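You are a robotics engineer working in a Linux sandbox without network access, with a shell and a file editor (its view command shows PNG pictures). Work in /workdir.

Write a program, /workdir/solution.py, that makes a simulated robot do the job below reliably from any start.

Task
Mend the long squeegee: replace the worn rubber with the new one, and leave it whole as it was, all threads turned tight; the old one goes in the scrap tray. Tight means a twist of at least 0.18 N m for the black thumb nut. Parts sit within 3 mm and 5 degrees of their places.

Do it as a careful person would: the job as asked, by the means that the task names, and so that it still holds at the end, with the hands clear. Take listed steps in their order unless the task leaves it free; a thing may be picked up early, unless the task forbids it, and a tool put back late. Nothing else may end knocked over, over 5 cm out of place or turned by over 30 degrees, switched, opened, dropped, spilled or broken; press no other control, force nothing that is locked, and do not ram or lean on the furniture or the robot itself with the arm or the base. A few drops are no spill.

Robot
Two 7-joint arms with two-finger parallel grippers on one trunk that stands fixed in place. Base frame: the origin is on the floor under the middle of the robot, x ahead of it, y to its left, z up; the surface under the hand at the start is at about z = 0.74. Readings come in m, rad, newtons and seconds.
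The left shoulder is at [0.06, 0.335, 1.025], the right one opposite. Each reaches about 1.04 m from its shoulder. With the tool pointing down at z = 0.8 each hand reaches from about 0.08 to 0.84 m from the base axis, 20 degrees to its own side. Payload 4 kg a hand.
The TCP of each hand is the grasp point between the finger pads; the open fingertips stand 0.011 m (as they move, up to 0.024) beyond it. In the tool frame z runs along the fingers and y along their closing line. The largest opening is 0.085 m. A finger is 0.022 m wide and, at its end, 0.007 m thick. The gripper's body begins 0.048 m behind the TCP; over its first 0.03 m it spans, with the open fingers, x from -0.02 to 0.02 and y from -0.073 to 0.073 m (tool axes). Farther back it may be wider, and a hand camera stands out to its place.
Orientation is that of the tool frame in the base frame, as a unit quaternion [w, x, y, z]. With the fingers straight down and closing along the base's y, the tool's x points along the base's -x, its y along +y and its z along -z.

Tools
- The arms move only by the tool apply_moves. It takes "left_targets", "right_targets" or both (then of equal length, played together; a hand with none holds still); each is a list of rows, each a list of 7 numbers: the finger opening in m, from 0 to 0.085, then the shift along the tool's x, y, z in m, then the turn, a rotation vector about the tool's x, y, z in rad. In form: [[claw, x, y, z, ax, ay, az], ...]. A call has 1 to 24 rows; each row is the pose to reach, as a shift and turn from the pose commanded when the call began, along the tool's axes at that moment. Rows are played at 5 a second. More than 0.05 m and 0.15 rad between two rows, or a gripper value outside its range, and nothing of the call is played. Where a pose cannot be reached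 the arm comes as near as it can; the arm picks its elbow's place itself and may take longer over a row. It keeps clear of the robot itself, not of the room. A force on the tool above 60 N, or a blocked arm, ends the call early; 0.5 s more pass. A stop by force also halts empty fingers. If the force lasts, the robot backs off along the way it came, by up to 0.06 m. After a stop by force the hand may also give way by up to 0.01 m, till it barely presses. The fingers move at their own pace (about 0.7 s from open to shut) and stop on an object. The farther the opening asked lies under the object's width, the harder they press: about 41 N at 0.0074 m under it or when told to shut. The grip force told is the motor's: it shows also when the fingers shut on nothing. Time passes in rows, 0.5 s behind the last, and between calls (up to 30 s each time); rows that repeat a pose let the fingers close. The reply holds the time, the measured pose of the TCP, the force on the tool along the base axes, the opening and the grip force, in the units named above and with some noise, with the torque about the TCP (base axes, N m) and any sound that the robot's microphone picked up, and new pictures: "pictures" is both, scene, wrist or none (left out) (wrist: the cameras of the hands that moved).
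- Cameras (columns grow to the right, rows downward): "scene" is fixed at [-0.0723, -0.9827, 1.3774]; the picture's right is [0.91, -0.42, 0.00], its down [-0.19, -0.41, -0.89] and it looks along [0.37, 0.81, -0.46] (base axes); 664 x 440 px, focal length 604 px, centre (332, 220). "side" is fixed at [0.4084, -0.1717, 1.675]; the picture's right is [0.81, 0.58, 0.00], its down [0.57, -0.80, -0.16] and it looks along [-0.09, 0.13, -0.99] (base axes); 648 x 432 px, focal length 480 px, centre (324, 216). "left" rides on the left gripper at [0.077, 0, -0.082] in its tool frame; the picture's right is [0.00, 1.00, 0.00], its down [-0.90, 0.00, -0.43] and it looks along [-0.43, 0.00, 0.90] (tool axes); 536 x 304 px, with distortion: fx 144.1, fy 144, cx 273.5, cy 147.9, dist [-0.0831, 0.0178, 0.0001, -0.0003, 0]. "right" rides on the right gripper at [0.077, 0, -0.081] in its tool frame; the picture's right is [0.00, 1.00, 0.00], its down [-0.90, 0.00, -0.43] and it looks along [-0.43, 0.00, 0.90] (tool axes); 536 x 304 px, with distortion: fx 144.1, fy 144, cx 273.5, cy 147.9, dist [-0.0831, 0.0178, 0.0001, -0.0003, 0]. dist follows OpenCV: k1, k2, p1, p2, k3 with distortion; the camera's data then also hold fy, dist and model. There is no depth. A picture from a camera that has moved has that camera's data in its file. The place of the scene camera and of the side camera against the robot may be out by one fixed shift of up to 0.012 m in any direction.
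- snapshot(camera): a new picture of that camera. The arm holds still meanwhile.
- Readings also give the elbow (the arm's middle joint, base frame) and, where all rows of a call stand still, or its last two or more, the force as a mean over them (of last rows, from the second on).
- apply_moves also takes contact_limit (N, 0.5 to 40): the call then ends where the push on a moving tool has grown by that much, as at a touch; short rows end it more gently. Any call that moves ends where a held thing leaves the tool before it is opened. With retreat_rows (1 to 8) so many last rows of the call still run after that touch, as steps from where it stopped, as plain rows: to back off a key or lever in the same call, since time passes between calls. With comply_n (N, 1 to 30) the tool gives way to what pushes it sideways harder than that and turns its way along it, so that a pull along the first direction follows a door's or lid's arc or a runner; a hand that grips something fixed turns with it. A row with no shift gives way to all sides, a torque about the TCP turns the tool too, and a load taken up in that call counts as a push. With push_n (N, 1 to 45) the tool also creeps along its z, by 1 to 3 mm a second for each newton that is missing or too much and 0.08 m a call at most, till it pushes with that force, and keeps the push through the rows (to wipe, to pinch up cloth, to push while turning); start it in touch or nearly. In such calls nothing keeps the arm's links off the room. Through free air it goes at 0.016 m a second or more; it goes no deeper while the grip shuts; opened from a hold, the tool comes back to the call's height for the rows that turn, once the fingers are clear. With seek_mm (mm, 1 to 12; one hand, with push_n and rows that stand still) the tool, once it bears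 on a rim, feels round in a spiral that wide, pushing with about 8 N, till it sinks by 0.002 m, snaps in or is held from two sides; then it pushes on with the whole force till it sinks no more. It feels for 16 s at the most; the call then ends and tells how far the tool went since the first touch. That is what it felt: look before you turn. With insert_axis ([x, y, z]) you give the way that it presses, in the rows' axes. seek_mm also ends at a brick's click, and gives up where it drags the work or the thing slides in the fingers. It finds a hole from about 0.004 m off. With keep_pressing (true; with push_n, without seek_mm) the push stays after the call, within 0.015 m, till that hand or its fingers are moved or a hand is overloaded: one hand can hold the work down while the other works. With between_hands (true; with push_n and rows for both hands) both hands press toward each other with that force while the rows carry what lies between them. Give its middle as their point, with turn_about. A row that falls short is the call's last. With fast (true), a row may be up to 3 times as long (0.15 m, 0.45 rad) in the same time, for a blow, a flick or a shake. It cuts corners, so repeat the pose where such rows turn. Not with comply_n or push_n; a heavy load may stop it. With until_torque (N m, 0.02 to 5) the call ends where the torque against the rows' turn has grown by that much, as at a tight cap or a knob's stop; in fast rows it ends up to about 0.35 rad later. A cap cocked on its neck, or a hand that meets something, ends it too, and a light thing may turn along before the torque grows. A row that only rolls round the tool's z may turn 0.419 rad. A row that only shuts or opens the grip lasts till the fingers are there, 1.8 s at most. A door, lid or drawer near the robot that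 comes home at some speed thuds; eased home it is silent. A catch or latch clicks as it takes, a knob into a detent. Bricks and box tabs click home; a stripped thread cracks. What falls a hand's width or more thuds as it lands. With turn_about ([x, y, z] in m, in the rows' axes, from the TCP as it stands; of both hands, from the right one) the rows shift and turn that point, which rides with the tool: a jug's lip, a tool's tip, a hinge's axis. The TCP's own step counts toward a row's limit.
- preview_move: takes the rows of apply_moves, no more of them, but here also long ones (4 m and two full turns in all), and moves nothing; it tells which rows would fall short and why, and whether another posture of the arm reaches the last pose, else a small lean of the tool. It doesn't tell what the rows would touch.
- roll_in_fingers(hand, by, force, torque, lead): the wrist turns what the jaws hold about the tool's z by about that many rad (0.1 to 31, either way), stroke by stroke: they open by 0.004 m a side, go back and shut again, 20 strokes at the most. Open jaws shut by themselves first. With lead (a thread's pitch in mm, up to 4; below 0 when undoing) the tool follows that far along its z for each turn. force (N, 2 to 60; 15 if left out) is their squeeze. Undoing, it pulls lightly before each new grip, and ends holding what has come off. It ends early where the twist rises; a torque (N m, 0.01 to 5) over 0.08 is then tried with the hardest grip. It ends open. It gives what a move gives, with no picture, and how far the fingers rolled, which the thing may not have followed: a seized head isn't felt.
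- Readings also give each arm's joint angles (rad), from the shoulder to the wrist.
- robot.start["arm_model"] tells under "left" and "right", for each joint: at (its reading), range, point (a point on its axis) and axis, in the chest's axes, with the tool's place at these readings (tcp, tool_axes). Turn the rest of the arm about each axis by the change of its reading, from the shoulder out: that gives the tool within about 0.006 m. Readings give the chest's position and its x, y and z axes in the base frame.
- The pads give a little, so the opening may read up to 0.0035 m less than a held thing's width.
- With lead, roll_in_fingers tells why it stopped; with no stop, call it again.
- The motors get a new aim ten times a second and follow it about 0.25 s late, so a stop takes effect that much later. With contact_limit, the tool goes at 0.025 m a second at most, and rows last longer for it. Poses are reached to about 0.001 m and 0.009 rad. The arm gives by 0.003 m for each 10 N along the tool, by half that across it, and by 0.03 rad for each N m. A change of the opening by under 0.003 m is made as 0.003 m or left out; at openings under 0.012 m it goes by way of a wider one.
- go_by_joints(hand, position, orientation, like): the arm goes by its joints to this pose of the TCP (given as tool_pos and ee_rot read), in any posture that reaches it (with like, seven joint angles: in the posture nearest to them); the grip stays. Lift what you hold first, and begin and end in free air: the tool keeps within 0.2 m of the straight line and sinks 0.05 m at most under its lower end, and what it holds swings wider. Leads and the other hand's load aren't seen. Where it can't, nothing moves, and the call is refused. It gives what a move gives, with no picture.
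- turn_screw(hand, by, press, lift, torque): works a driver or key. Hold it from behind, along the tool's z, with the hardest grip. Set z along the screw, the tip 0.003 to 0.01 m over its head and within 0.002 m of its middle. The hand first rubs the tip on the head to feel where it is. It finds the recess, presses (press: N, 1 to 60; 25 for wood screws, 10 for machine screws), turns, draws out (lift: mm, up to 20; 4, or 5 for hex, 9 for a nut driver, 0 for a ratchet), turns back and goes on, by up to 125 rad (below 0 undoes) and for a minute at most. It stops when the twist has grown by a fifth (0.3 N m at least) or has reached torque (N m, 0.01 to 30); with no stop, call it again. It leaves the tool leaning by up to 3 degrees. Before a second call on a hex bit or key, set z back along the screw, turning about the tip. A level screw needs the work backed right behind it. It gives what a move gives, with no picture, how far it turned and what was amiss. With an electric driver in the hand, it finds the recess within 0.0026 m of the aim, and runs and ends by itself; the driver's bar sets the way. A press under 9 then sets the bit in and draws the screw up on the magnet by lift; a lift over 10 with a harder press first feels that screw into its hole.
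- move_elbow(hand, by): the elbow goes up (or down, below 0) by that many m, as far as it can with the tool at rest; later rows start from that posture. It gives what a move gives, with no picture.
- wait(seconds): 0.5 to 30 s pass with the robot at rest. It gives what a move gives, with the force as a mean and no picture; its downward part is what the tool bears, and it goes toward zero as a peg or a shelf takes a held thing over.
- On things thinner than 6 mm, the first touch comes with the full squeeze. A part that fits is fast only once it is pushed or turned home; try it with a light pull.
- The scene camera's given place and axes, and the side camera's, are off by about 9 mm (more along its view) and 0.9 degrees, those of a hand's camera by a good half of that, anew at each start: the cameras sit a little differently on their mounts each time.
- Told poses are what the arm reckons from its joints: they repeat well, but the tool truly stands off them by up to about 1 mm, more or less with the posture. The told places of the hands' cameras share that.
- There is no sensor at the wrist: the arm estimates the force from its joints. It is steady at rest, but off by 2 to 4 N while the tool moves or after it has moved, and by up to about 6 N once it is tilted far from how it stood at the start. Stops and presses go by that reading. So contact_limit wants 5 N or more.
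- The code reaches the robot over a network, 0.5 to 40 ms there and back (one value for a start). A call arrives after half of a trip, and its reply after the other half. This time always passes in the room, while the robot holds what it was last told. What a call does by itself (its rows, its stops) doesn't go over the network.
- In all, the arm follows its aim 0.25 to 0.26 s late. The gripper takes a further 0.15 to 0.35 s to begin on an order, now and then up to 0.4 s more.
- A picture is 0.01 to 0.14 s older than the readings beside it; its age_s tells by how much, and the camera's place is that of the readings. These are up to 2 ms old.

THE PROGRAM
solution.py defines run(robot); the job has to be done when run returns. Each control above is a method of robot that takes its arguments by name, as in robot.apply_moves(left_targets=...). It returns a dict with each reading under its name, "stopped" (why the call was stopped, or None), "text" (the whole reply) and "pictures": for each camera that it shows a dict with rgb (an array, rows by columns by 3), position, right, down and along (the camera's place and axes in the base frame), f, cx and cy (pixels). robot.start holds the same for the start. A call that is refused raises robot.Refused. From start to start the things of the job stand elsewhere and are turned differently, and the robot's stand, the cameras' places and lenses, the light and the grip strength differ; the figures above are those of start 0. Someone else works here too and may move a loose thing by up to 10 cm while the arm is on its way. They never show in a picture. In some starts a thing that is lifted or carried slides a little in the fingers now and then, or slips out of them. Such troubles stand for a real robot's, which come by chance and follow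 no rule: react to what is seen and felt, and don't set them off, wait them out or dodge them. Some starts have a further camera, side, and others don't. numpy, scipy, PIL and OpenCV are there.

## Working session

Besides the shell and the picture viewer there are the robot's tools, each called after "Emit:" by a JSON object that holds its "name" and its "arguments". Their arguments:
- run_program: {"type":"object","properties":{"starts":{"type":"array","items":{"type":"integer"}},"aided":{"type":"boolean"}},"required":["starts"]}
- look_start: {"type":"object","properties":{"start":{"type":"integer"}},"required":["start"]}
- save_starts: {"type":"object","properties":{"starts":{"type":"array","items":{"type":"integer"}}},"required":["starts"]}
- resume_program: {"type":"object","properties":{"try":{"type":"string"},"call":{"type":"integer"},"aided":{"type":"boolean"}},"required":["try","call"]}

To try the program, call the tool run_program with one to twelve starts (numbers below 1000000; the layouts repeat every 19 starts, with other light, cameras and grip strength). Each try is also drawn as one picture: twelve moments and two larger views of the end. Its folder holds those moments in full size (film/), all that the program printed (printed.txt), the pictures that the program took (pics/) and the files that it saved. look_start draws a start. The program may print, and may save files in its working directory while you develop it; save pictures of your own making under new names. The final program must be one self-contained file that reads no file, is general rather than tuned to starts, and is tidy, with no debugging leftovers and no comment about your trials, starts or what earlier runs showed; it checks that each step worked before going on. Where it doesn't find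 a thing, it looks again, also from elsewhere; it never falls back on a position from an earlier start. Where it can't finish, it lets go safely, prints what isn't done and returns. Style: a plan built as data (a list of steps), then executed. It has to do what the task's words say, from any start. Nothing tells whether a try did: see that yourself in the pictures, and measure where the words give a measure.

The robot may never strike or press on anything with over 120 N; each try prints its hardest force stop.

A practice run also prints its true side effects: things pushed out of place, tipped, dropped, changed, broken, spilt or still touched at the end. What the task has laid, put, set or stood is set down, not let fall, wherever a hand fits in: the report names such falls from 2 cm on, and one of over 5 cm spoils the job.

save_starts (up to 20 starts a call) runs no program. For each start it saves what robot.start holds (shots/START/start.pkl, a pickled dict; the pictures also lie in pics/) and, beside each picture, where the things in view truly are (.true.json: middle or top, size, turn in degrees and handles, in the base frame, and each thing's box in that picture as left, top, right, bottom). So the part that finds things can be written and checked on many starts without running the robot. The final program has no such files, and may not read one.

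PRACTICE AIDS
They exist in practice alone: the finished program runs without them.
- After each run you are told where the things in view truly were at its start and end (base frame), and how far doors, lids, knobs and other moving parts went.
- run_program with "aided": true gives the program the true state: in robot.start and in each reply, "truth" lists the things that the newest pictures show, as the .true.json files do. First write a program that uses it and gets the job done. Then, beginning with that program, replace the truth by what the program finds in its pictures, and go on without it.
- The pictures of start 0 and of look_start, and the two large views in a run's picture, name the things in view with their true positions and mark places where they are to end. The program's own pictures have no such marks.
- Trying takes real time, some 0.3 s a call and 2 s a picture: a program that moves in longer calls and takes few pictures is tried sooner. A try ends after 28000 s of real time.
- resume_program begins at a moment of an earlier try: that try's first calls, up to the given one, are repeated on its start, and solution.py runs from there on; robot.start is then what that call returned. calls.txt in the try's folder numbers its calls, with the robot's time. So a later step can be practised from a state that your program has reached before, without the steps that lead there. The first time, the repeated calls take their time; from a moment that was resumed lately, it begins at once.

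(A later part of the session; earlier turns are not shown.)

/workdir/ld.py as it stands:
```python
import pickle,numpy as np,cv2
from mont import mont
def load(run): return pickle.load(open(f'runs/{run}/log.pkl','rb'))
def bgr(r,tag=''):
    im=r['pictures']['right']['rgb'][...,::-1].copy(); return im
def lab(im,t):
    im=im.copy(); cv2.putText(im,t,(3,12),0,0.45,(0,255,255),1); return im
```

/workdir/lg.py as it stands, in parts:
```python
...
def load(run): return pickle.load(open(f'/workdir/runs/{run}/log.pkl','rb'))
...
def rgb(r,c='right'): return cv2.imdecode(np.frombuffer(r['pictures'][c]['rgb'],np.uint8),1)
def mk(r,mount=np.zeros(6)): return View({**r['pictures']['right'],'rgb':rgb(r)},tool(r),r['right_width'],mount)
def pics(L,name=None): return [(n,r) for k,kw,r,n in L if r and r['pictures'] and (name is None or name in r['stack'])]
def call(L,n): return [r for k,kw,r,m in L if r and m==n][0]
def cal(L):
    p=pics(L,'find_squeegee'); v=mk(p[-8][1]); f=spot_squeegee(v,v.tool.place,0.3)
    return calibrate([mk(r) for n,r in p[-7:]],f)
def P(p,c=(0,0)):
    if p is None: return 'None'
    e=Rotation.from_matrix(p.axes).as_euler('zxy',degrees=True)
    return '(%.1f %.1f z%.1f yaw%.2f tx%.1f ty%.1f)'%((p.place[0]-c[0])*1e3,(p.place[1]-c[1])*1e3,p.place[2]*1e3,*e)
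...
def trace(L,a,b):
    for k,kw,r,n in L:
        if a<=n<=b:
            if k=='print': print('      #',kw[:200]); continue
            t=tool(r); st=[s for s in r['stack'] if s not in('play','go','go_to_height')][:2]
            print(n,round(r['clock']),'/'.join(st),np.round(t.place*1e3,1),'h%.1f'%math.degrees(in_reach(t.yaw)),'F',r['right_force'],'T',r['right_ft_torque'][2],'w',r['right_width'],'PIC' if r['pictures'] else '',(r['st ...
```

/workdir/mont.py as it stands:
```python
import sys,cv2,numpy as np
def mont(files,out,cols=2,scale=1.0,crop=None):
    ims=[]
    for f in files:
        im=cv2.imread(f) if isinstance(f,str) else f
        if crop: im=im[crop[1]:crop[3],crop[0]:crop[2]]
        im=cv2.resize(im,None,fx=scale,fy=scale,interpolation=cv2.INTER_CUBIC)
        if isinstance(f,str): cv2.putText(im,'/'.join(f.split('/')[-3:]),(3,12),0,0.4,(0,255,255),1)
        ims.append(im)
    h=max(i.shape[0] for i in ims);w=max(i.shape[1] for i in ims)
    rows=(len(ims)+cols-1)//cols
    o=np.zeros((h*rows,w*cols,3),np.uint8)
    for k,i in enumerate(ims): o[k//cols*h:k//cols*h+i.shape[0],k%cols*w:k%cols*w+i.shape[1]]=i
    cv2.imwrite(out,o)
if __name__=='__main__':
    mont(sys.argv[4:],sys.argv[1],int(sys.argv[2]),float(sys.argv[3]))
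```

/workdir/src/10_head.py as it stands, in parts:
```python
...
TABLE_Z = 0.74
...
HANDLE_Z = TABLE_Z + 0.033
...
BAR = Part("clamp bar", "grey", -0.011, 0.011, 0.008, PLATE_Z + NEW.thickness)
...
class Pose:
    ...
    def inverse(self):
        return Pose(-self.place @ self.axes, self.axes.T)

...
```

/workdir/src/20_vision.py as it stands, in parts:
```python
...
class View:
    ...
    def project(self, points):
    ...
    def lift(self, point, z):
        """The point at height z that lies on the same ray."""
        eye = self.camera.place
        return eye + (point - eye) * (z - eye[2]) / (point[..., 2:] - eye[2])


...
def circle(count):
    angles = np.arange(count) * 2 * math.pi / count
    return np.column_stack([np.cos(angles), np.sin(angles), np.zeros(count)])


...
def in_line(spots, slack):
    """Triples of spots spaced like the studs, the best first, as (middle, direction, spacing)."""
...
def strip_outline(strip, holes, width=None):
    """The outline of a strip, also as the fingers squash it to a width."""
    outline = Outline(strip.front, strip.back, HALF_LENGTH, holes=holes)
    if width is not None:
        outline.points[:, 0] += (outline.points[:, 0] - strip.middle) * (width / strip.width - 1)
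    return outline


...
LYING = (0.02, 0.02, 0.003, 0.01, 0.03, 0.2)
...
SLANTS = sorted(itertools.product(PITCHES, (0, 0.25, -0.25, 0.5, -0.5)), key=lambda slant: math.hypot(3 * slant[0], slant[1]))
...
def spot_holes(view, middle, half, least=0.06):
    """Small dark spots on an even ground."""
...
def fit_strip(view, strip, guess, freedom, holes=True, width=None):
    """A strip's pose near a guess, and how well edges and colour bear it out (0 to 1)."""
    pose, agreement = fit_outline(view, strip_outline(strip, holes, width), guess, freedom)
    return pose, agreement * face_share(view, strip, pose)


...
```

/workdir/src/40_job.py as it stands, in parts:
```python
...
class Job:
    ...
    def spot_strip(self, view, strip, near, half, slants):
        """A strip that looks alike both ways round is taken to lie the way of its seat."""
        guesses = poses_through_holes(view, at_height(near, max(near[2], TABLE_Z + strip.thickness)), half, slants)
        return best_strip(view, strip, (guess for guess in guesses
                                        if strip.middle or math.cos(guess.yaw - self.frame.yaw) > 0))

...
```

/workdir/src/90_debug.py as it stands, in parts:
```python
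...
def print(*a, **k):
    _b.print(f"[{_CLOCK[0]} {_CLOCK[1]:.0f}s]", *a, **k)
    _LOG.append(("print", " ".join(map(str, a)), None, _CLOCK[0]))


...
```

```bash
cd /workdir && cat src/20_vision.py
```

```text
# ---------------------------------------------------------------- seeing
class View:
    """A picture of the hand camera.  mount corrects the camera's told place and axes; blocks are
    the things in its way, to begin with the gripper."""

    def __init__(self, picture, tool, opening, mount):
        self.rgb = np.asarray(picture["rgb"], np.float32)
        axes = np.column_stack([picture[k] for k in ("right", "down", "along")])
        self.told = Pose(picture["position"], Rotation.from_matrix(axes).as_matrix())
        self.focal = np.array([picture["f"], picture.get("fy", picture["f"])])
        self.centre = np.array([picture["cx"], picture["cy"]])
        self.dist = np.asarray(picture.get("dist", np.zeros(5)), float)
        self.tool = tool
        self.opening = opening
        self.camera = self.told.nudged(mount)
        gap = opening / 2
        self.blocks = [Box(tool, (-0.02, -0.045, -0.15), (0.025, 0.045, -0.056))]
        for side in (-1, 1):
            self.blocks += [Box(tool, (-0.012, side * gap, -0.02), (0.012, side * (gap + 0.009), 0.022)),
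                            Box(tool, (-0.012, side * (gap + 0.001), -0.06), (0.014, side * (gap + 0.016), -0.012)),
                            Box(tool, (-0.02, side * (gap + 0.008), -0.09), (0.02, side * (gap + 0.03), -0.028))]

    def project(self, points):
        local = self.camera.inverse()(points)
        flat = np.clip(local[..., :2] / np.maximum(local[..., 2:], 1e-3), -2.6, 2.6)
        x, y = flat[..., 0], flat[..., 1]
        k1, k2, p1, p2, k3 = self.dist
        r2 = x * x + y * y
        radial = 1 + r2 * (k1 + r2 * (k2 + r2 * k3))
        bent = np.stack([x * radial + 2 * p1 * x * y + p2 * (r2 + 2 * x * x),
                         y * radial + p1 * (r2 + 2 * y * y) + 2 * p2 * x * y], -1)
        return bent * self.focal + self.centre

    def colours(self, points):
        """The picture's colours at a grid of points in the room."""
        pixels = self.project(points).astype(np.float32)
        return cv2.remap(self.rgb, pixels[..., 0], pixels[..., 1], cv2.INTER_CUBIC,
                         borderMode=cv2.BORDER_REPLICATE)

    def shows(self, points):
        """Which points lie in the picture with nothing known in front of them."""
        pixels = self.project(points)
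        seen = np.all((pixels > 2) & (pixels < np.array(self.rgb.shape[1::-1]) - 3), -1)
        for box in self.blocks:
            seen &= ~box.crossed(self.camera.place, points)
        return seen

    def plan(self, middle, half, step):
        """The picture laid on a level square: its colours, its points and which of them show."""
        grid = np.arange(-int(half / step), int(half / step) + 1) * step
        x, y = np.meshgrid(grid + middle[0], grid + middle[1], indexing="ij")
        points = np.stack([x, y, np.full_like(x, middle[2])], -1)
        return self.colours(points), points, self.shows(points)

    def lift(self, point, z):
        """The point at height z that lies on the same ray."""
        eye = self.camera.place
        return eye + (point - eye) * (z - eye[2]) / (point[..., 2:] - eye[2])


def ring_mean(image, inner, outer, step):
    grid = np.arange(-int(outer / step), int(outer / step) + 1) * step
    radius = np.hypot(*np.meshgrid(grid, grid))
    kernel = ((radius >= inner) & (radius <= outer)).astype(np.float32)
    return cv2.filter2D(image, -1, kernel / kernel.sum(), borderType=cv2.BORDER_REPLICATE)


def peaks(score, points, least, spacing, most):
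    """The highest local maxima of a score, as (score, point); spacing is in cells."""
    tops = (score >= cv2.dilate(score, np.ones((spacing, spacing), np.uint8))) & (score > least)
    order = np.argsort(-score[tops])[:most]
    return list(zip(score[tops][order], points[tops][order]))


def spot_nuts(view, middle, half, least=0.16):
    """Brass rings in black discs near a point."""
    step = 0.001
    rgb, points, seen = view.plan(middle, half + 0.012, step)
    yellow = (rgb[..., 0] + rgb[..., 1]) / 2 - rgb[..., 2]
    light = rgb.mean(-1)
    disc = (0.0075, 0.0105, step)
    disc_light, disc_yellow = ring_mean(light, *disc), ring_mean(yellow, *disc)
    spread = sum(np.sqrt(np.maximum(ring_mean(c * c, *disc) - m * m, 0))
                 for c, m in ((light, disc_light), (yellow, disc_yellow)))
    score = ((ring_mean(yellow, 0.002, RING_RADIUS, step) - disc_yellow)
             / (0.5 * disc_light + np.abs(disc_yellow) + 1.5 * spread + 8))
    inside = np.abs(points - middle).max(-1) <= half
    return peaks(np.where(seen & inside, score, 0).astype(np.float32), points, least, 15, 12)


def spot_black(view, middle, half, least):
    """Black things of about a nut's size near a point."""
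    step = 0.0015
    rgb, points, seen = view.plan(middle, half + 0.025, step)
    rgb = np.log(np.maximum(rgb, 0) + 8)
    light = rgb.max(-1)
    wide, narrow = (cv2.getStructuringElement(cv2.MORPH_ELLIPSE, (size, size)) for size in (27, 7))
    depth = cv2.morphologyEx(cv2.morphologyEx(light, cv2.MORPH_BLACKHAT, wide), cv2.MORPH_OPEN, narrow)
    tint = ring_mean(light - rgb.min(-1), 0.0, 0.007, step)
    score = ring_mean(depth, 0.0, 0.011, step) - 1.5 * ring_mean(depth, 0.018, 0.024, step) - 0.5 * tint
    clear = ring_mean(seen.astype(np.float32), 0.0, 0.016, step) > 0.99
    inside = np.abs(points - middle).max(-1) <= half
    return peaks(np.where(clear & inside, score, 0).astype(np.float32), points, least, 17, 12)


def edge_offsets(view, points, normals, reach, sign=0):
    """How far along its normal the picture has an edge from each point, and how clear it is.
    sign says whether it gets lighter (1) or darker (-1) that way; 0 takes any change of colour."""
    steps = np.linspace(-reach, reach, 41)
    line = points[:, None] + steps[:, None] * normals[:, None]
    colours = cv2.GaussianBlur(view.colours(line), (5, 1), 0)
    pixel_step = np.linalg.norm(view.project(line[:, 21]) - view.project(line[:, 20]), axis=-1)
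    slope = np.gradient(colours, axis=1) / np.maximum(pixel_step, 1e-6)[:, None, None]
    if sign:
        strength = sign * slope[..., :2].mean(-1)
    else:
        tint = slope - slope.mean(-1, keepdims=True)
        strength = np.sqrt(slope.mean(-1) ** 2 + 2 * (tint ** 2).sum(-1))
    best = np.argmax(strength * np.exp(-0.5 * (steps / reach) ** 2), 1)
    rows = np.arange(len(points))
    for _ in range(3):
        best = np.clip(best, 1, 39)
        best = best + np.argmax(strength[rows[:, None], best[:, None] + [-1, 0, 1]], 1) - 1
    found = (best > 0) & (best < 40)
    best = np.clip(best, 1, 39)
    before, top, after = (strength[rows, best + k] for k in (-1, 0, 1))
    part = np.clip(0.5 * (before - after) / np.minimum(before - 2 * top + after, -1e-6), -1, 1)
    found &= view.shows(line[rows, best] + 0.001 * normals)
    found &= view.shows(line[rows, best] - 0.001 * normals)
    clearness = np.clip((top - 2.5) / 5, 0, 1) * found
    return steps[best] + part * (steps[1] - steps[0]), clearness


def circle(count):
    angles = np.arange(count) * 2 * math.pi / count
    return np.column_stack([np.cos(angles), np.sin(angles), np.zeros(count)])


def centre_ring(view, point, wanted=RING_RADIUS):
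    """The middle of a brass ring of the wanted radius near a point, at that point's height; None if unclear."""
    normals = circle(32)
    design = np.column_stack([normals[:, :2], np.ones(32)])
    point, radius = np.array(point, float), wanted
    for reach in (0.003, 0.002, 0.002):
        offsets, weight = edge_offsets(view, point + radius * normals, normals, reach, -1)
        weight = np.sqrt(weight)
        if (weight > 0).sum() < 22:
            return None
        trust = weight
        for _ in range(4):
            fit = np.linalg.lstsq(design * trust[:, None], offsets * trust, rcond=None)[0]
            misses = offsets - design @ fit
            trust = weight / (1 + (misses / 0.0004) ** 2)
        point[:2] += fit[:2]
        radius += fit[2]
    if abs(radius - wanted) > 0.0014 or np.median(np.abs(misses[weight > 0])) > 0.0004:
        return None
    return point


def nut_near(view, point, half):
    """The middle of the top of the nut nearest to a point at that height, or None."""
    for _, spot in sorted(spot_nuts(view, point, half), key=lambda entry: flat_distance(entry[1], point)):
        middle = centre_ring(view, spot)
        if middle is not None:
            return middle
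    return None


def has_hole(view, middle, radius):
    """Whether a ring is dark in its middle."""
    hole, ring = view.colours(middle + np.multiply.outer((0.001, radius - 0.0015), circle(24)))[..., 1]
    return np.median(hole) < 0.65 * np.median(ring)


def crossing(views, spots):
    """Where the rays of some views through their spots come nearest, and how far the farthest passes."""
    eyes = np.array([view.camera.place for view in views])
    rays = np.array(spots) - eyes
    across = np.array([np.eye(3) - np.outer(ray, ray) / (ray @ ray) for ray in rays])
    point = np.linalg.lstsq(across.sum(0), np.einsum("nij,nj->i", across, eyes), rcond=None)[0]
    return point, np.linalg.norm(np.einsum("nij,nj->ni", across, point - eyes), axis=1).max()


def in_line(spots, slack):
    """Triples of spots spaced like the studs, the best first, as (middle, direction, spacing)."""
    found = []
    for (score_a, a), (score_b, b) in itertools.combinations(spots, 2):
        spacing = np.linalg.norm(b - a) / 2
        if abs(spacing / STUDS[2] - 1) > slack:
            continue
        for score, middle in spots:
            miss = np.linalg.norm(middle - (a + b) / 2)
            if miss < 0.005:
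                found.append((min(score_a, score_b, score) * (1 - miss / 0.01),
                              (a + b + middle) / 3, (b - a) / (2 * spacing), spacing))
    return [entry[1:] for entry in sorted(found, key=lambda entry: -entry[0])]


def colour_shares(rgb):
    """Masks for the colours of the job's things."""
    r, g, b = (rgb[..., k] + 2.0 for k in range(3))
    return {"green": (g > 1.22 * r) & (g > 1.15 * b),
            "red": (r > 1.35 * g) & (r - g > 2.5 * (g - b)),
            "orange": (r > 1.2 * g) & (r > 1.7 * b) & (r - g < 2.5 * (g - b)),
            "grey": (r < 1.2 * g) & (g < 1.2 * r) & (r < 1.7 * b) & (b < 1.15 * r)}


def share(view, pose, across, colour):
    """How much of a band along a strip's frame has that colour."""
    x, y = np.meshgrid(np.linspace(*across, 5), np.linspace(-0.09, 0.09, 30))
    points = pose(np.stack([x, y, np.zeros_like(x)], -1))
    seen = view.shows(points)
    return colour_shares(view.colours(points))[colour][seen].mean() if seen.any() else 0.0


def face_share(view, strip, pose):
    return share(view, pose, (strip.front + 0.004, strip.back - 0.004), strip.colour)


def spot_squeegee(view, middle, half):
    """The frame of the whole squeegee, from its nuts and the worn rubber in front of them."""
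    for place, along, _ in in_line(spot_nuts(view, at_height(middle, NUT_Z), half), 0.1):
        for way in (along, -along):
            axes = spin(math.atan2(-way[0], way[1]))
            rubber = Pose(at_height(place, BAR.seat_z), axes)
            handle = Pose(at_height(place, HANDLE_Z), axes)
            if (share(view, rubber, (-0.029, -0.019), "orange") > 0.5
                    and share(view, rubber, (0.02, 0.03), "orange") < 0.4
                    and share(view, handle, (0.05, 0.066), "green") < 0.2):
                return Pose(at_height(place, 0.0), axes)
    return None


def calibrate(views, frame):
    """The correction of the camera's mount and the squeegee's frame, from pictures of the three
    nuts taken at several headings; None if they don't agree."""
    def nuts(values):
        return Pose([values[6], values[7], values[9]], spin(values[8]))([[0, y, 0] for y in STUDS])

    def misses(values):
        for view in views:
            view.camera = view.told.nudged(values[:6])
        places = nuts(values)
        return np.concatenate([view.project(places[k]) - pixel for view, k, pixel in sightings])

    def costs(values):
        return np.concatenate([misses(values) / 0.4, values[:3] / 0.008, values[3:6] / 0.012,
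                               [(values[9] - NUT_Z) / 0.0003]])

    values = np.array([0.0] * 6 + [*frame.place[:2], frame.yaw, NUT_Z])
    for half in (0.022, 0.005):
        sightings = []
        for view, (k, nut) in itertools.product(views, enumerate(nuts(values))):
            for _, spot in spot_nuts(view, nut, half)[:1]:
                middle = centre_ring(view, spot)
                if middle is not None:
                    sightings.append((view, k, view.project(middle)))
        if len(sightings) < 1.7 * len(views):
            return None
        values = least_squares(costs, values, loss="soft_l1", x_scale=0.001).x
    if np.median(np.abs(misses(values))) > 0.6:
        return None
    return values[:6], Pose([values[6], values[7], 0.0], spin(values[8]))


class Outline:
    """Points on a part's edges in its own frame, with their outward normals."""
    SIDE, END, HOLE = range(3)

    def __init__(self, front, back, half_length, sides=(-1, 1), holes=False, corner=0.002):
        entries = []
        for way in (-1, 1):
            x = front if way < 0 else back
            if way in sides:
                entries += [((x, y, 0), (way, 0, 0), self.SIDE)
                            for y in np.arange(corner + 0.001 - half_length, half_length - corner, 0.002)]
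            entries += [((x, way * half_length, 0), (0, way, 0), self.END)
                        for x in np.arange(front + corner, back - corner + 0.0005, 0.001)]
        for y in STUDS if holes else ():
            entries += [(HOLE_RADIUS * way + [0, y, 0], way, self.HOLE) for way in circle(24)]
        self.points, self.normals, self.kinds = (np.array(column) for column in zip(*entries))


def strip_outline(strip, holes, width=None):
    """The outline of a strip, also as the fingers squash it to a width."""
    outline = Outline(strip.front, strip.back, HALF_LENGTH, holes=holes)
    if width is not None:
        outline.points[:, 0] += (outline.points[:, 0] - strip.middle) * (width / strip.width - 1)
    return outline


PLATE_OUTLINE = Outline(PLATE_FRONT, PLATE_BACK, HALF_LENGTH, sides=(-1,))
TRAY_OUTLINE = Outline(-TRAY_WIDTH / 2, TRAY_WIDTH / 2, TRAY_LENGTH / 2, corner=0.008)

LEVEL = (0.02, 0.02, 1e-5, 1e-4, 1e-4, 0.2)     # how free a fit is: three shifts, three turns
LYING = (0.02, 0.02, 0.003, 0.01, 0.03, 0.2)
HELD = (0.02, 0.02, 0.001, 0.01, 0.003, 0.2)
PITCHES = (0, 0.07, -0.07, 0.15, -0.15)         # of a strip, end against end
SLANTS = sorted(itertools.product(PITCHES, (0, 0.25, -0.25, 0.5, -0.5)), key=lambda slant: math.hypot(3 * slant[0], slant[1]))


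def fit_outline(view, outline, guess, freedom, reaches=(0.004, 0.0025, 0.0016)):
    """The pose that lays an outline on the picture's edges, and how well it agrees (0 to 1)."""
    step = np.zeros(6)
    holes = outline.kinds == Outline.HOLE
    coarseness = max(1.0, np.linalg.norm(guess.place - view.camera.place) / 0.16)
    for reach in np.multiply(reaches, coarseness):
        pose = guess.nudged(step)
        points, normals = pose(outline.points), outline.normals @ pose.axes.T
        offsets, weight = edge_offsets(view, points, normals, reach)
        if holes.any():
            offsets[holes], weight[holes] = edge_offsets(view, points[holes], normals[holes],
                                                         min(reach, 0.0025), 1)
        targets = view.project(points + offsets[:, None] * normals)
        along = view.project(points + 0.001 * np.cross(pose.axes[:, 2], normals)) - view.project(points)
        across = along[:, ::-1] * [1, -1] / np.maximum(np.linalg.norm(along, axis=1), 1e-9)[:, None]

        slack = 250 * reach / coarseness

        def misses(values):
            return ((view.project(guess.nudged(values)(outline.points)) - targets) * across).sum(1)

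        def costs(values):
            scaled = misses(values) / slack
            tamed = np.sign(scaled) * np.sqrt(weight * np.log1p(scaled ** 2)) * slack
            return np.concatenate([tamed, values / freedom])

        step = least_squares(costs, step, x_scale=np.minimum(freedom, 0.003), max_nfev=15).x
    pose = guess.nudged(step)
    visible = view.shows(pose(outline.points))
    agrees = (np.abs(misses(step)) < 0.6) & (weight > 0.1) & visible
    kinds = [outline.kinds == kind for kind in np.unique(outline.kinds)]
    return pose, np.mean([agrees[kind].sum() / max(visible[kind].sum(), 0.45 * kind.sum())
                          for kind in kinds])


def spot_holes(view, middle, half, least=0.06):
    """Small dark spots on an even ground."""
    step = 0.001
    rgb, points, seen = view.plan(middle, half, step)
    light = np.log(np.maximum(rgb.max(-1), 0) + 8)
    ground = ring_mean(light, 0.0055, 0.0085, step)
    spread = np.sqrt(np.maximum(ring_mean(light * light, 0.0055, 0.0085, step) - ground ** 2, 0))
    score = ground - ring_mean(light, 0.0, 0.0026, step) - 0.7 * spread
    return peaks(np.where(seen, score, 0).astype(np.float32), points, least, 11, 60)


def unknown_spots(view, spot, middle, half, least, known):
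    """What one way of spotting finds near a point, but for the known places; the nearest first."""
    spots = [place for _, place in spot(view, at_height(middle, PLATE_Z), half, least)
             if all(flat_distance(view.lift(place, other[2]), other) > 0.014 for other in known)]
    return sorted(spots, key=lambda place: flat_distance(place, middle))


def at_nut_height(point):
    return TABLE_Z + 0.008 < point[2] < STUD_Z + NUT_HEIGHT + 0.005


def make_out_nut(views, near, known):
    """A nut near a point, from two close views: where its top is, and the radius of the brass that is up."""
    for spot, brass in ((spot_nuts, RING_RADIUS), (spot_holes, COLLAR_RADIUS)):
        for pair in itertools.product(*[unknown_spots(view, spot, near, 0.04, 0.08, known) for view in views]):
            top, miss = crossing(views, pair)
            if miss < 0.002 and at_nut_height(top):
                rings = [centre_ring(view, top, brass) for view in views]
                if all(ring is not None for ring in rings) and any(map(has_hole, views, rings, [brass] * 2)):
                    return crossing(views, rings)[0], brass
    return None


def agreed_black(views, near, known):
    """The middle of the black thing on whose place most views agree, or None."""
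    sightings = [(view, spot) for view in views for spot in unknown_spots(view, spot_black, near, 0.33, 0.2, known)]
    best = []
    for pair in itertools.combinations(sightings, 2):
        point, miss = crossing(*zip(*pair))
        if miss < 0.002 and at_nut_height(point):
            best = max(best, [(view, spot) for view, spot in sightings
                              if flat_distance(view.lift(spot, point[2]), point) < 0.004], key=len)
    return crossing(*zip(*best))[0] if len(best) >= 3 else None


def fit_strip(view, strip, guess, freedom, holes=True, width=None):
    """A strip's pose near a guess, and how well edges and colour bear it out (0 to 1)."""
    pose, agreement = fit_outline(view, strip_outline(strip, holes, width), guess, freedom)
    return pose, agreement * face_share(view, strip, pose)


def poses_through_holes(view, middle, half, slants):
    """Poses that would put a strip's holes on a row of dark spots, at each of the slants."""
    eye = view.camera.place
    rows = in_line(spot_holes(view, middle, half), 0.25)[:15]
    for (pitch, roll), (place, along, spacing), way in itertools.product(slants, rows, (1, -1)):
        near, far = ((place + end * way * spacing * along - eye) / (eye[2] - place[2]) for end in (-1, 1))
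        length, climb = 2 * STUDS[2] * math.cos(pitch), 2 * STUDS[2] * math.sin(pitch)
        depth = (length + climb * way * far @ along) / np.linalg.norm(far - near)
        first, last = eye + depth * near, eye + (depth - climb) * far
        axes = spin(math.atan2(first[0] - last[0], last[1] - first[1]))
        if not pitch and not roll:
            yield Pose(place, axes)
        yield Pose((first + last) / 2, axes @ Rotation.from_euler("XY", [pitch, roll]).as_matrix())


def poses_on_studs(seat):
    """Poses of a strip in its seat, or caught part way down the studs."""
    for height, pitch in itertools.product(np.arange(0, 0.0271, 0.0045), PITCHES):
        if abs(pitch) * HALF_LENGTH < height + 0.002:
            yield seat.nudged([0, 0, height, pitch, 0, 0])


def best_strip(view, strip, guesses, holes=True):
    """The pose near one of the guesses that the picture bears out best; None if none is borne out."""
    best, best_score = None, 0.72
    for guess in guesses:
        if TABLE_Z < guess.place[2] < STUD_Z + 0.03 and face_share(view, strip, guess) > 0.8:
            pose, score = fit_strip(view, strip, guess, LYING, holes)
            if score > best_score:
                best, best_score = pose, score
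            if best_score > 0.88:
                break
    return best


def tray_agreement(view, tray):
    """How much redder it is just inside the tray's rim than just outside, at its sides and ends."""
    inside, outside = (tray(TRAY_OUTLINE.points + offset * TRAY_OUTLINE.normals) for offset in (-0.005, 0.006))
    seen = view.shows(inside) & view.shows(outside)
    red = colour_shares(view.colours(np.stack([inside, outside])))["red"]
    kinds = [seen & (TRAY_OUTLINE.kinds == kind) for kind in (Outline.SIDE, Outline.END)]
    return [(red[0] & ~red[1])[kind].sum() / max(kind.sum(), 40) for kind in kinds]


def spot_tray(view, middle, half):
    """The scrap tray's frame, with y along it, or None."""
    step = 0.003
    rgb, points, seen = view.plan(at_height(middle, TRAY_RIM), half, step)
    colours = colour_shares(rgb)
    red = (colours["red"] & seen).astype(np.float32)
    other = (seen & ~colours["red"]) * np.where(colours["orange"], 0.2, 1).astype(np.float32)
    x, y = np.meshgrid(*[np.arange(-48, 49) * step] * 2, indexing="ij")
    best = (0.15, None)
    for yaw in np.radians(np.arange(-90, 90, 3)):
        across = np.abs(x * math.cos(yaw) + y * math.sin(yaw)) - TRAY_WIDTH / 2
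        along = np.abs(y * math.cos(yaw) - x * math.sin(yaw)) - TRAY_LENGTH / 2
        beyond = np.maximum(across, along)
        inside = (beyond < 0).astype(np.float32)
        around = ((beyond >= 0) & (beyond < 0.012)).astype(np.float32)
        score = (cv2.filter2D(red - other, -1, inside, borderType=cv2.BORDER_CONSTANT)
                 - cv2.filter2D(red, -1, around, borderType=cv2.BORDER_CONSTANT)) / inside.sum()
        if score.max() > best[0]:
            best = (score.max(), Pose(points.reshape(-1, 3)[score.argmax()], spin(yaw)))
    if best[1] is None:
        return None
    pose, _ = fit_outline(view, TRAY_OUTLINE, best[1], LEVEL, (0.006, 0.004, 0.003))
    return pose if min(tray_agreement(view, pose)) > 0.4 else None


def spot_bare_places(view, frame, room):
    """Points on the bare mat beside the squeegee that have so much room all round."""
    step = 0.003
    rgb, points, seen = view.plan(at_height(frame.place, TABLE_Z), 0.27, step)
    rgb = np.log(cv2.GaussianBlur(np.maximum(rgb, 0), (3, 3), 0) + 8)
    light = rgb.mean(-1)
    tint = rgb - light[..., None]
    x, y, _ = np.moveaxis(frame.inverse()(points), -1, 0)
    beside = seen & (x < 0.04) & ((x < -0.042) | (np.abs(y) > 0.125))
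    sample = beside & (x > -0.075) & (np.abs(y) < 0.17)
    if not sample.any():
        return np.zeros((0, 3))
    shade = light - np.median(light[sample])
    bare = (beside & (np.linalg.norm(tint - np.median(tint[sample], 0), axis=-1) < 0.11)
            & (shade > -0.7) & (shade < 0.5))
    bare = cv2.medianBlur(np.pad(bare, 2).astype(np.uint8), 3)
    return points[cv2.distanceTransform(bare, cv2.DIST_L2, 5)[2:-2, 2:-2] * step > room]


def came_along(before, after, points):
    """Whether what lay at a grid of points has moved with the hand rather than stayed."""
    seen = cv2.erode((before.shows(points) & after.shows(points)).astype(np.float32), np.ones((7, 7)))[..., None]
    pixels = before.project(points).astype(np.float32)

    def change(colours):
        difference = (colours - before.colours(points)) * seen
        shading = cv2.blur(difference, (13, 13)) / np.maximum(cv2.blur(seen, (13, 13))[..., None], 0.01)
        return (((difference - shading) * seen) ** 2).sum()

    return change(cv2.remap(after.rgb, pixels[..., 0], pixels[..., 1], cv2.INTER_CUBIC)) < change(after.colours(points))
```

```bash
cd /workdir && cat lg.py && cat t30.py && grep -a -v '^\.\.\.' runs/027_start49/printed.txt | cut -c1-400 | tail -20; cat src/90_debug.py src/93_drop.py
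```

```text
import pickle,numpy as np,cv2,math,glob,time
from mont import mont
from ld import lab
exec(''.join(open(f'/workdir/src/{n}.py').read() for n in ('10_head','20_vision','30_hand','40_job')))
np.set_printoptions(precision=4,suppress=True,linewidth=200)
def load(run): return pickle.load(open(f'/workdir/runs/{run}/log.pkl','rb'))
def tool(r): return Pose(r['right_tool_pos'],Rotation.from_quat(np.roll(r['right_ee_rot'],-1)).as_matrix())
def rgb(r,c='right'): return cv2.imdecode(np.frombuffer(r['pictures'][c]['rgb'],np.uint8),1)
def mk(r,mount=np.zeros(6)): return View({**r['pictures']['right'],'rgb':rgb(r)},tool(r),r['right_width'],mount)
def pics(L,name=None): return [(n,r) for k,kw,r,n in L if r and r['pictures'] and (name is None or name in r['stack'])]
def call(L,n): return [r for k,kw,r,m in L if r and m==n][0]
def cal(L):
    p=pics(L,'find_squeegee'); v=mk(p[-8][1]); f=spot_squeegee(v,v.tool.place,0.3)
    return calibrate([mk(r) for n,r in p[-7:]],f)
def P(p,c=(0,0)):
    if p is None: return 'None'
    e=Rotation.from_matrix(p.axes).as_euler('zxy',degrees=True)
    return '(%.1f %.1f z%.1f yaw%.2f tx%.1f ty%.1f)'%((p.place[0]-c[0])*1e3,(p.place[1]-c[1])*1e3,p.place[2]*1e3,*e)
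def show(L,ns,cols=3,scale=1.0,crop=None,out='v/a.png'):
    ims=[]
    for n in ns:
        r=call(L,n); im=rgb(r)[...,::-1]
        if crop: im=im[crop[1]:crop[3],crop[0]:crop[2]]
        im=cv2.resize(im,None,fx=scale,fy=scale,interpolation=cv2.INTER_CUBIC)
        ims.append(lab(im,f"{n} {[s for s in r['stack'] if s not in ('play','look')][:2]}"))
    mont(ims,out,cols)
def trace(L,a,b):
    for k,kw,r,n in L:
        if a<=n<=b:
            if k=='print': print('      #',kw[:200]); continue
            t=tool(r); st=[s for s in r['stack'] if s not in('play','go','go_to_height')][:2]
            print(n,round(r['clock']),'/'.join(st),np.round(t.place*1e3,1),'h%.1f'%math.degrees(in_reach(t.yaw)),'F',r['right_force'],'T',r['right_ft_torque'][2],'w',r['right_width'],'PIC' if r['pictures'] else '',(r['stopped'] or '')[:60])
from lg import *
import sys
L=load(sys.argv[1]); mount,frame=cal(load(sys.argv[2]))
c=0
for k,kw,r,n in L:
    if k=='print': print('  #',kw[:150]); continue
    t=tool(r); st=[s for s in r['stack'] if s not in('play','go','go_to_height')][:2]
    if r['pictures'] or 'shove_bar' in r['stack'] or 'grasp' in r['stack'] and 'settle_at' not in r['stack']:
        c+=1
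        if c<int(sys.argv[3]): print(n,'/'.join(st),np.round(frame.inverse()(t.place)*1e3,1),r['right_force'],r['right_width'],(r['stopped'] or '')[:30],[(np.round(frame.inverse()(x['centre'])*1e3).tolist(),x['tilt']) for x in r.get('truth') or [] if 'clamp bar' in x['name']] if r['pictures'] else '')
[5 10s] Done: get the arms ready
[27 39s] Done: find the squeegee
[31 49s] Done: find the new rubber
[34 52s] Done: find the scrap tray
[95 182s] Done: unscrew nut 1 and lay it aside
[154 307s] Done: unscrew nut 2 and lay it aside
[223 444s] Done: unscrew nut 3 and lay it aside
[250 475s] Done: take off the clamp bar
[268 500s] Done: put the worn rubber in the scrap tray
[292 531s]    the new rubber missed the studs at 0.0257
[293 538s]    ! apply_moves ['lay_on_studs', 'carry_strip', 'fit_new_rubber'] stopped in row 2 (right hand): it sank and bears again, or is held from two sides; the commanded pose is now the measured one [('the right tool went since the first touch', [0.0018, 0.0011, -0.0261])]
[300 545s] Done: fit the new rubber
[311 557s]    ! apply_moves ['move', 'bring_over', 'lay_on_studs'] stopped in row 2 (right hand): the held thing left the tool; the commanded pose is now the measured one []
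[312 558s] Trying again: the clamp bar slipped out of the fingers.
[338 609s]    ! apply_moves ['move', 'travel', 'hover'] None [('right hand out of reach, approached as far as the arm can', 'row 12 (row 12: joint 6 at its end (1 is at the shoulder); short by 0.006 m and 0.052 rad)')]
[338 609s] Could not put back the clamp bar: the right hand fell short of [ 0.618 -0.049  0.836].
[338 609s] Done: lower what the hand may hold
[340 612s] Done: let go
[340 612s] Not done: put back the clamp bar; screw nut 3 on tight; screw nut 2 on tight; screw nut 1 on tight; look the squeegee over; see that the worn rubber is in the scrap tray; take the hand clear
['Done: let go']


# ---------------------------------------------------------------- debug (not in the final file)
import pickle as _pickle, builtins as _b, traceback as _tb
_real_run = run
_LOG = []
_CLOCK = [0, 0]


def print(*a, **k):
    _b.print(f"[{_CLOCK[0]} {_CLOCK[1]:.0f}s]", *a, **k)
    _LOG.append(("print", " ".join(map(str, a)), None, _CLOCK[0]))


class _Spy:
    def __init__(self, robot):
        self._r, self.start, self.Refused = robot, robot.start, robot.Refused

    def __getattr__(self, name):
        def call(**kw):
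            import sys
            r = getattr(self._r, name)(**kw)
            _CLOCK[0] += 1
            _CLOCK[1] = r.get("clock", _CLOCK[1])
            f, names = sys._getframe(1), []
            while f and f.f_code.co_name != "run":
                names.append(f.f_code.co_name); f = f.f_back
            keep = {k: v for k, v in r.items() if k not in ("text", "pictures")}
            keep["stack"] = names
            keep["pictures"] = {c: {**p, "rgb": cv2.imencode(".png", np.asarray(p["rgb"]))[1].tobytes()} for c, p in (r.get("pictures") or {}).items()}
            _LOG.append((name, kw, keep, _CLOCK[0]))
            extra = [k for k in r if not k.startswith(("left_", "right_", "clock", "chest", "right joints", "left joints", "stopped", "text", "pictures", "truth"))]
            if (r.get("stopped") and not ("contact_limit" in kw or "until_torque" in kw)) or extra:
                print("   !", name, names[2:5], r.get("stopped"), [(k, r[k]) for k in extra])
            return r
        return call


def run(robot):
    try:
        _real_run(_Spy(robot))
    except Exception:
        _b.print(_tb.format_exc())
    finally:
        _pickle.dump(_LOG, open("log.pkl", "wb"))
        _b.print("." * 2900)
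        _b.print([e[1][:150] for e in _LOG if e[0] == "print" and not e[1].startswith("Not done")][-1:])


# ---- test harness: lets go of carried parts at random moments
import random as _random
_S = {"job": None, "left": None, "n": {}, "rng": None}
_P = {"nut": 0.35, "strip": 0.35}
_init, _hold, _play = Job.__init__, Job.hold, Hand.play


def _my_init(self, robot):
    _init(self, robot)
    _S["job"] = self
    _S["rng"] = _random.Random(int(abs(robot.start["right_tool_pos"][0] * 1e4) + abs(robot.start["left_tool_pos"][1] * 1e6)) + SALT)


def _my_hold(self, part, *a, **k):
    _hold(self, part, *a, **k)
    import sys
    f, names = sys._getframe(1), []
    while f:
        names.append(f.f_code.co_name); f = f.f_back
    again = _S.get("dropped")
    _S["dropped"] = False
    rng = _S["rng"]
    _S["left"] = rng.uniform(0.015, 0.14 if part is not BAR else 0.08) if not again and rng.random() < _P["nut" if part is NUT else "strip"] else None


def _my_play(self, rows, **options):
    job = _S["job"]
    if job and self is job.hand and job.held is not None and _S["left"] is not None and not options:
        last = np.zeros(3)
        for i, row in enumerate(rows):
            _S["left"] -= np.linalg.norm(np.array(row[1:4]) - last)
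            last = np.array(row[1:4])
            if _S["left"] < 0:
                _S["left"], _S["dropped"] = None, True
                j = max(0, i - 1)
                new = [list(r) for r in rows[:j]] + [[job.held_width + 0.006] + list(r[1:]) for r in rows[j:j + 2]]
                _play(self, new + [new[-1]] * 2)
                _play(self, [[0.0] * 7])
                self.reply["stopped"] = "the held thing left the tool"
                print("   DROP", job.part.name, np.round(job.frame.inverse()(self.tool.place) * 1e3), round(self.width, 4))
                return False
    return _play(self, rows, **options)


SALT = 2
Job.__init__, Job.hold, Hand.play = _my_init, _my_hold, _my_play
```

```bash
cd /workdir && cat > t40.py <<'E'
from lg import *
L=load('027_start49'); mount,frame=cal(L)
print('frame',P(frame))
trace(L,309,340)
j=Job.__new__(Job); j.frame=frame
for n,r in pics(L):
    if n<312: continue
    v=mk(r,mount)
    for name,near,half,sl in (('level',frame([-0.05,0,TABLE_Z]),0.33,SLANTS[:1]),('slant',frame([0.03,0,HANDLE_Z]),0.15,SLANTS)):
        p=j.spot_strip(v,BAR,near,half,sl)
        if p is not None:
            print(n,name,P(frame.inverse()@p), fit_strip(v,BAR,p,LYING)[1])
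E
python3 t40.py 2>&1 | cut -c1-200
```

```text
frame (530.2 -60.0 z0.0 yaw-0.03 tx0.0 ty0.0)
309 554 set_fingers/grasp [587.9 -60.  797.5] h-90.3 F [0.2, -1.5, -0.2] T 0.07 w 0.0221  
310 556 rise/pick_up [588.5 -59.9 817.3] h-90.3 F [0.5, 0.1, -0.8] T 0.03 w 0.0221  
311 557 move/bring_over [529.1 -59.1 817. ] h-90.2 F [-1.1, 0.7, 1.1] T 0.1 w 0.0  stopped in row 2 (right hand): the held thing left the tool;
      #    ! apply_moves ['move', 'bring_over', 'lay_on_studs'] stopped in row 2 (right hand): the held thing left the tool; the commanded pose is now the measured one []
312 558 set_fingers/check_stop [529.3 -59.2 816.8] h-90.3 F [-1.1, 0.6, 1.0] T 0.06 w 0.0  
      # Trying again: the clamp bar slipped out of the fingers.
313 559 set_fingers/open_up [529.3 -59.2 816.8] h-90.3 F [-1.0, 0.5, 0.8] T 0.07 w 0.0107  
314 559 rise/open_up [528.5 -58.7 829.9] h-90.2 F [-0.4, -1.2, -0.1] T -0.19 w 0.0107  
315 561 set_fingers/open_up [528.6 -58.8 830. ] h-90.2 F [-0.2, -1.1, -0.1] T -0.19 w 0.0359  
316 562 move/travel [529.9 -59.4 846.9] h-90.3 F [-0.4, -2.8, 1.5] T 0.02 w 0.0359  
317 562 look/look [529.6 -58.9 847. ] h-90.2 F [-0.7, -2.9, 0.8] T 0.03 w 0.0359 PIC 
318 564 set_fingers/open_up [529.6 -58.9 847. ] h-90.2 F [-0.8, -2.8, 0.8] T 0.03 w 0.0853  
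319 568 move/travel [469.5 -59.  969.8] h-0.2 F [0.0, -1.1, 0.5] T -0.09 w 0.0853  
320 568 look/look [469.6 -58.9 969.4] h-0.3 F [0.3, -1.2, 0.5] T -0.1 w 0.0853 PIC 
321 571 move/travel [500.3  70.3 911. ] h0.2 F [-1.7, -2.9, 1.0] T 0.08 w 0.0853  
322 572 look/look [499.5  71.6 909.5] h0.2 F [-0.9, -2.1, 1.3] T -0.09 w 0.0853 PIC 
323 575 move/travel [ 499.3 -188.3  910.3] h-0.2 F [-0.8, -1.9, 1.3] T -0.07 w 0.0853  
324 576 look/look [ 499.1 -188.2  910.1] h-0.2 F [-1.0, -1.6, 1.5] T -0.08 w 0.0853 PIC 
325 578 move/travel [569.3 -59.4 880.2] h-0.2 F [0.3, -1.4, 0.8] T 0.08 w 0.0853  
326 580 look/look [569.2 -59.5 880.2] h-0.2 F [0.3, -1.3, 0.8] T 0.09 w 0.0853 PIC 
327 583 move/travel [399.7  20.5 919.8] h-89.8 F [-0.4, -1.3, -0.1] T 0.03 w 0.0853  
328 584 look/look [399.6  20.6 919.6] h-89.8 F [-0.1, -1.0, -0.1] T 0.05 w 0.0853 PIC 
329 590 move/travel [ 399.7 -114.6  919.7] h-242.4 F [-1.0, -0.1, 0.0] T -0.04 w 0.0853  
330 591 move/travel [ 399.9 -138.4  920.2] h-269.8 F [0.4, -1.1, -1.0] T 0.07 w 0.0853  
331 592 look/look [ 399.9 -138.5  920.1] h-269.7 F [0.2, -1.1, -0.9] T 0.07 w 0.0853 PIC 
332 595 move/travel [430.3 -59.5 919.4] h-180.0 F [0.3, -0.7, -0.3] T -0.09 w 0.0853  
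333 596 look/look [429.8 -59.1 919.5] h-180.1 F [0.4, -0.1, 0.1] T -0.11 w 0.0853 PIC 
334 602 move/travel [464.  -59.2 962.3] h-27.7 F [-0.8, -2.6, -0.1] T -0.21 w 0.0853  
335 603 move/travel [470.1 -58.3 970.3] h-0.2 F [-0.2, -0.3, -1.4] T -0.13 w 0.0853  
336 604 look/look [469.7 -58.4 969.9] h-0.2 F [-0.2, -0.7, -1.5] T -0.09 w 0.0853 PIC 
337 606 set_fingers/open_up [469.7 -58.4 969.9] h-0.2 F [-0.1, -0.6, -1.7] T -0.09 w 0.0363  
338 609 move/travel [601.8 -49.7 850. ] h-78.4 F [-0.2, -1.3, 0.3] T -0.11 w 0.0363  
      #    ! apply_moves ['move', 'travel', 'hover'] None [('right hand out of reach, approached as far as the arm can', 'row 12 (row 12: joint 6 at its end (1 is at the shoulder); short by 0.006 m an
      # Could not put back the clamp bar: the right hand fell short of [ 0.618 -0.049  0.836].
      # Done: lower what the hand may hold
339 610 set_fingers/let_go [601.7 -49.7 849.7] h-78.4 F [-0.4, -1.3, 0.3] T -0.14 w 0.0477  
340 612 let_go/attempt [601.6 -50.5 949.5] h-78.1 F [-0.8, 0.1, 1.1] T -0.06 w 0.0477  
      # Done: let go
      # Not done: put back the clamp bar; screw nut 3 on tight; screw nut 2 on tight; screw nut 1 on tight; look the squeegee over; see that the worn rubber is in the scrap tray; take the hand clear
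317 slant (19.5 0.2 z774.9 yaw-0.07 tx-0.3 ty33.5) 0.9304670737690787
320 slant (106.2 47.9 z748.0 yaw-14.26 tx-3.7 ty26.3) 0.8663194444444443
331 slant (114.0 18.9 z739.5 yaw-2.58 tx1.0 ty16.1) 0.658689516982831
336 slant (66.5 13.8 z794.9 yaw2.26 tx3.5 ty26.6) 0.7685831958814413
```

```bash
cd /workdir && cat > t41.py <<'E'
from lg import *
L=load('027_start49'); mount,frame=cal(L)
j=Job.__new__(Job); j.frame=frame
ims=[]
for n in (317,320,331,336):
    r=call(L,n); v=mk(r,mount)
    p=j.spot_strip(v,BAR,frame([0.03,0,HANDLE_Z]),0.15,SLANTS)
    im=cv2.resize(rgb(r)[...,::-1].copy(),None,fx=2,fy=2,interpolation=cv2.INTER_CUBIC)
    o=strip_outline(BAR,True)
    for q in v.project(p(o.points))[::2]: cv2.circle(im,(int(q[0]*2+0.5),int(q[1]*2+0.5)),1,(255,0,255),-1)
    ims.append(lab(im[60:560,150:950],str(n)))
mont(ims,'v/a.png',2)
E
python3 t41.py
```

```text
(no output)
```

View /workdir/v/a.png

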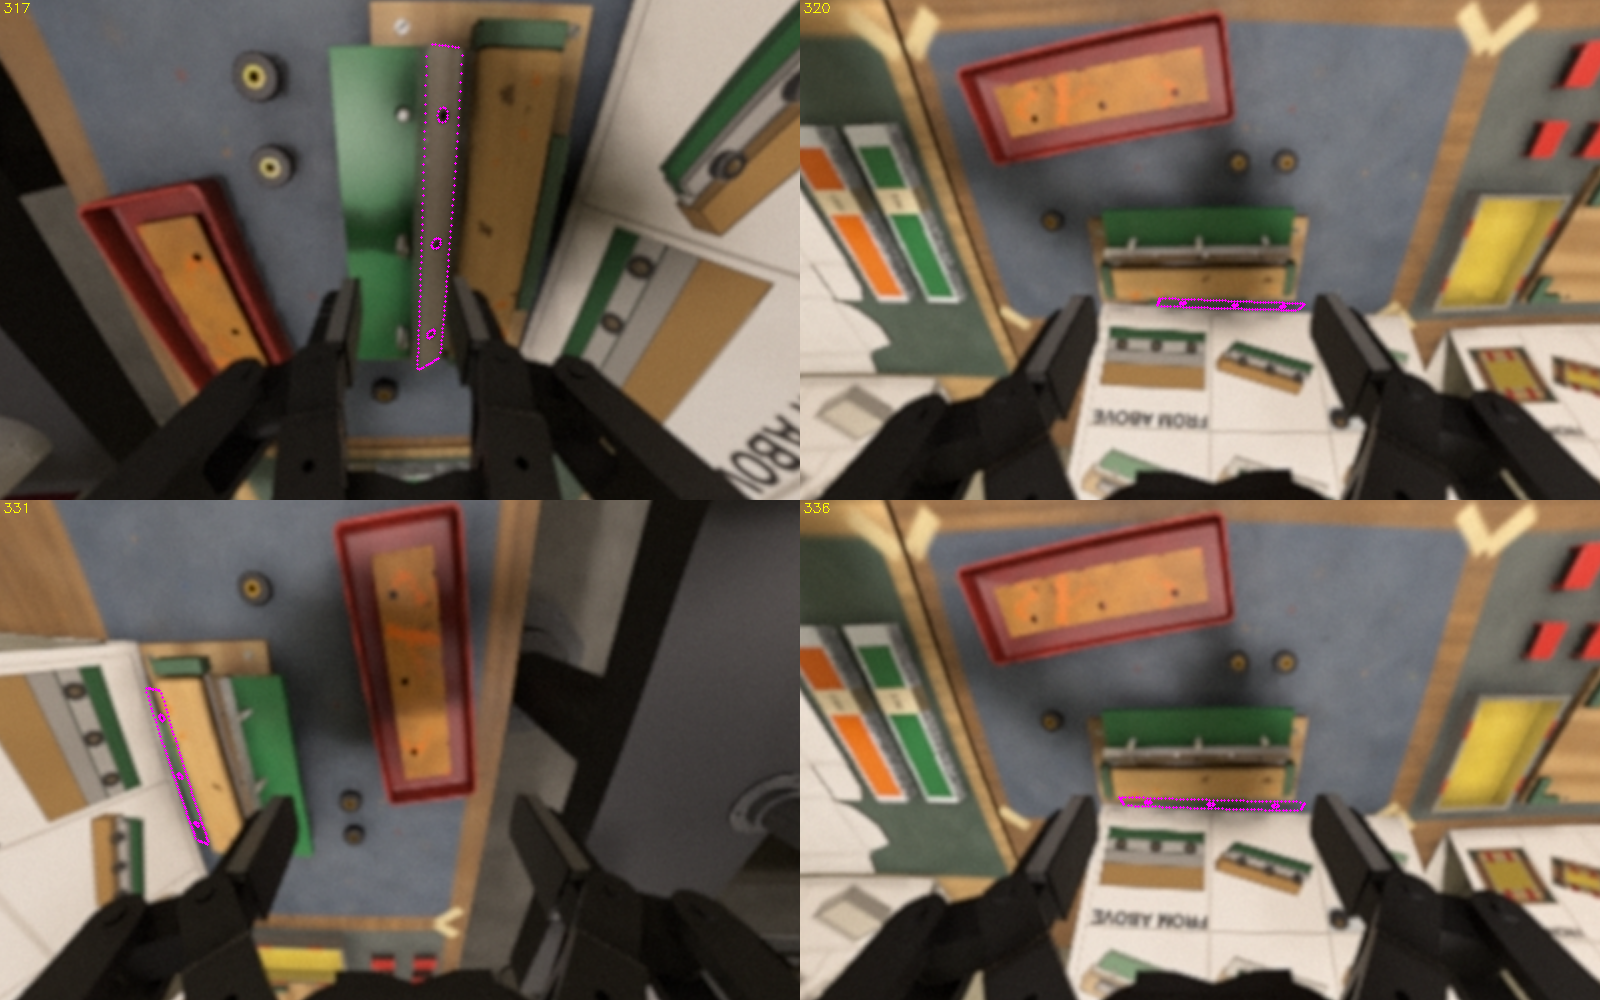

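```bash
cd /workdir && cat > t42.py <<'E'
from lg import *
L=load('027_start49'); mount,frame=cal(L)
j=Job.__new__(Job); j.frame=frame
v=mk(call(L,317),mount)
for z in (0.801,0.79,0.78,0.773,0.762,0.748):
    t=time.time()
    near=frame([0,0,z])
    holes=spot_holes(v,near,0.18)
    rows=in_line(holes,0.25)
    p=j.spot_strip(v,BAR,near,0.18,SLANTS)
    print(z,len(holes),[(np.round(frame.inverse()(v.lift(a,0.775))*1e3).tolist(),round(c*1e3)) for a,b,c in rows[:5]],P(None if p is None else frame.inverse()@p),round(time.time()-t,1))
    print('   ',[(round(float(s),2),np.round(frame.inverse()(v.lift(q,0.775))[:2]*1e3).tolist()) for s,q in holes if abs(frame.inverse()(v.lift(q,0.775))[0]-0.02)<0.008])
E
python3 t42.py; ls runs | tail -30; ls t3*.py t2*.py | tr '\n' ' '
```

```text
0.801 60 [([-126.0, -7.0, 775.0], 72), ([59.0, -56.0, 775.0], 79), ([145.0, 48.0, 775.0], 54), ([-112.0, -7.0, 775.0], 59), ([-49.0, -38.0, 775.0], 58)] None 1.3
    [(0.33, [19.0, 70.0]), (0.15, [19.0, -0.0])]
0.79 60 [([-127.0, -7.0, 775.0], 79), ([144.0, 48.0, 775.0], 59), ([89.0, 33.0, 775.0], 53), ([-48.0, -40.0, 775.0], 62), ([-114.0, -19.0, 775.0], 65)] (19.5 0.1 z774.9 yaw-0.04 tx-0.2 ty33.6) 1.3
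    [(0.46, [19.0, 70.0]), (0.22, [19.0, 0.0]), (0.19, [19.0, -70.0])]
0.78 60 [([31.0, 42.0, 775.0], 57), ([-48.0, -41.0, 775.0], 66), ([18.0, -1.0, 775.0], 71), ([19.0, -0.0, 775.0], 68), ([89.0, 32.0, 775.0], 57)] (19.4 0.1 z774.9 yaw-0.19 tx-0.3 ty33.5) 1.2
    [(0.59, [19.0, 70.0]), (0.29, [19.0, -1.0]), (0.22, [20.0, -70.0])]
0.773 60 [([20.0, 0.0, 775.0], 71), ([32.0, 41.0, 775.0], 60), ([21.0, -2.0, 775.0], 79), ([-48.0, -40.0, 775.0], 70), ([-47.0, -38.0, 775.0], 75)] (19.4 0.1 z775.1 yaw-0.12 tx-0.3 ty33.6) 1.3
    [(0.67, [20.0, 70.0]), (0.34, [20.0, 0.0]), (0.25, [20.0, -70.0])]
0.762 60 [([19.0, -0.0, 775.0], 77), ([-48.0, -41.0, 775.0], 75), ([21.0, -3.0, 775.0], 84), ([30.0, -19.0, 775.0], 76), ([-47.0, -38.0, 775.0], 81)] (19.5 0.1 z774.8 yaw-0.13 tx-0.3 ty33.5) 2.0
    [(0.74, [19.0, 70.0]), (0.4, [19.0, -0.0]), (0.26, [20.0, -70.0])]
0.748 60 [([20.0, 0.0, 775.0], 82), ([31.0, 41.0, 775.0], 70), ([30.0, -19.0, 775.0], 83), ([89.0, 2.0, 775.0], 71), ([91.0, 11.0, 775.0], 80)] (19.4 0.1 z775.0 yaw-0.05 tx-0.2 ty33.6) 1.2
    [(0.84, [20.0, 70.0]), (0.45, [20.0, -0.0]), (0.29, [20.0, -70.0])]
016_start43
017_start39
018_start25
019_start25
020_start20
021_start20
022_start21
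022_start23
022_start26
022_start29
022_start33
022_start36
022_start39
022_start40
023_start23
024_start39
025_start39
026_start29
027_start44
027_start45
027_start46
027_start47
027_start48
027_start49
027_start50
027_start51
027_start52
027_start53
027_start54
027_start55
t2.py t20.py t21.py t22.py t23.py t24.py t25.py t26.py t27.py t28.py t29.py t3.py t30.py t31.py 
```

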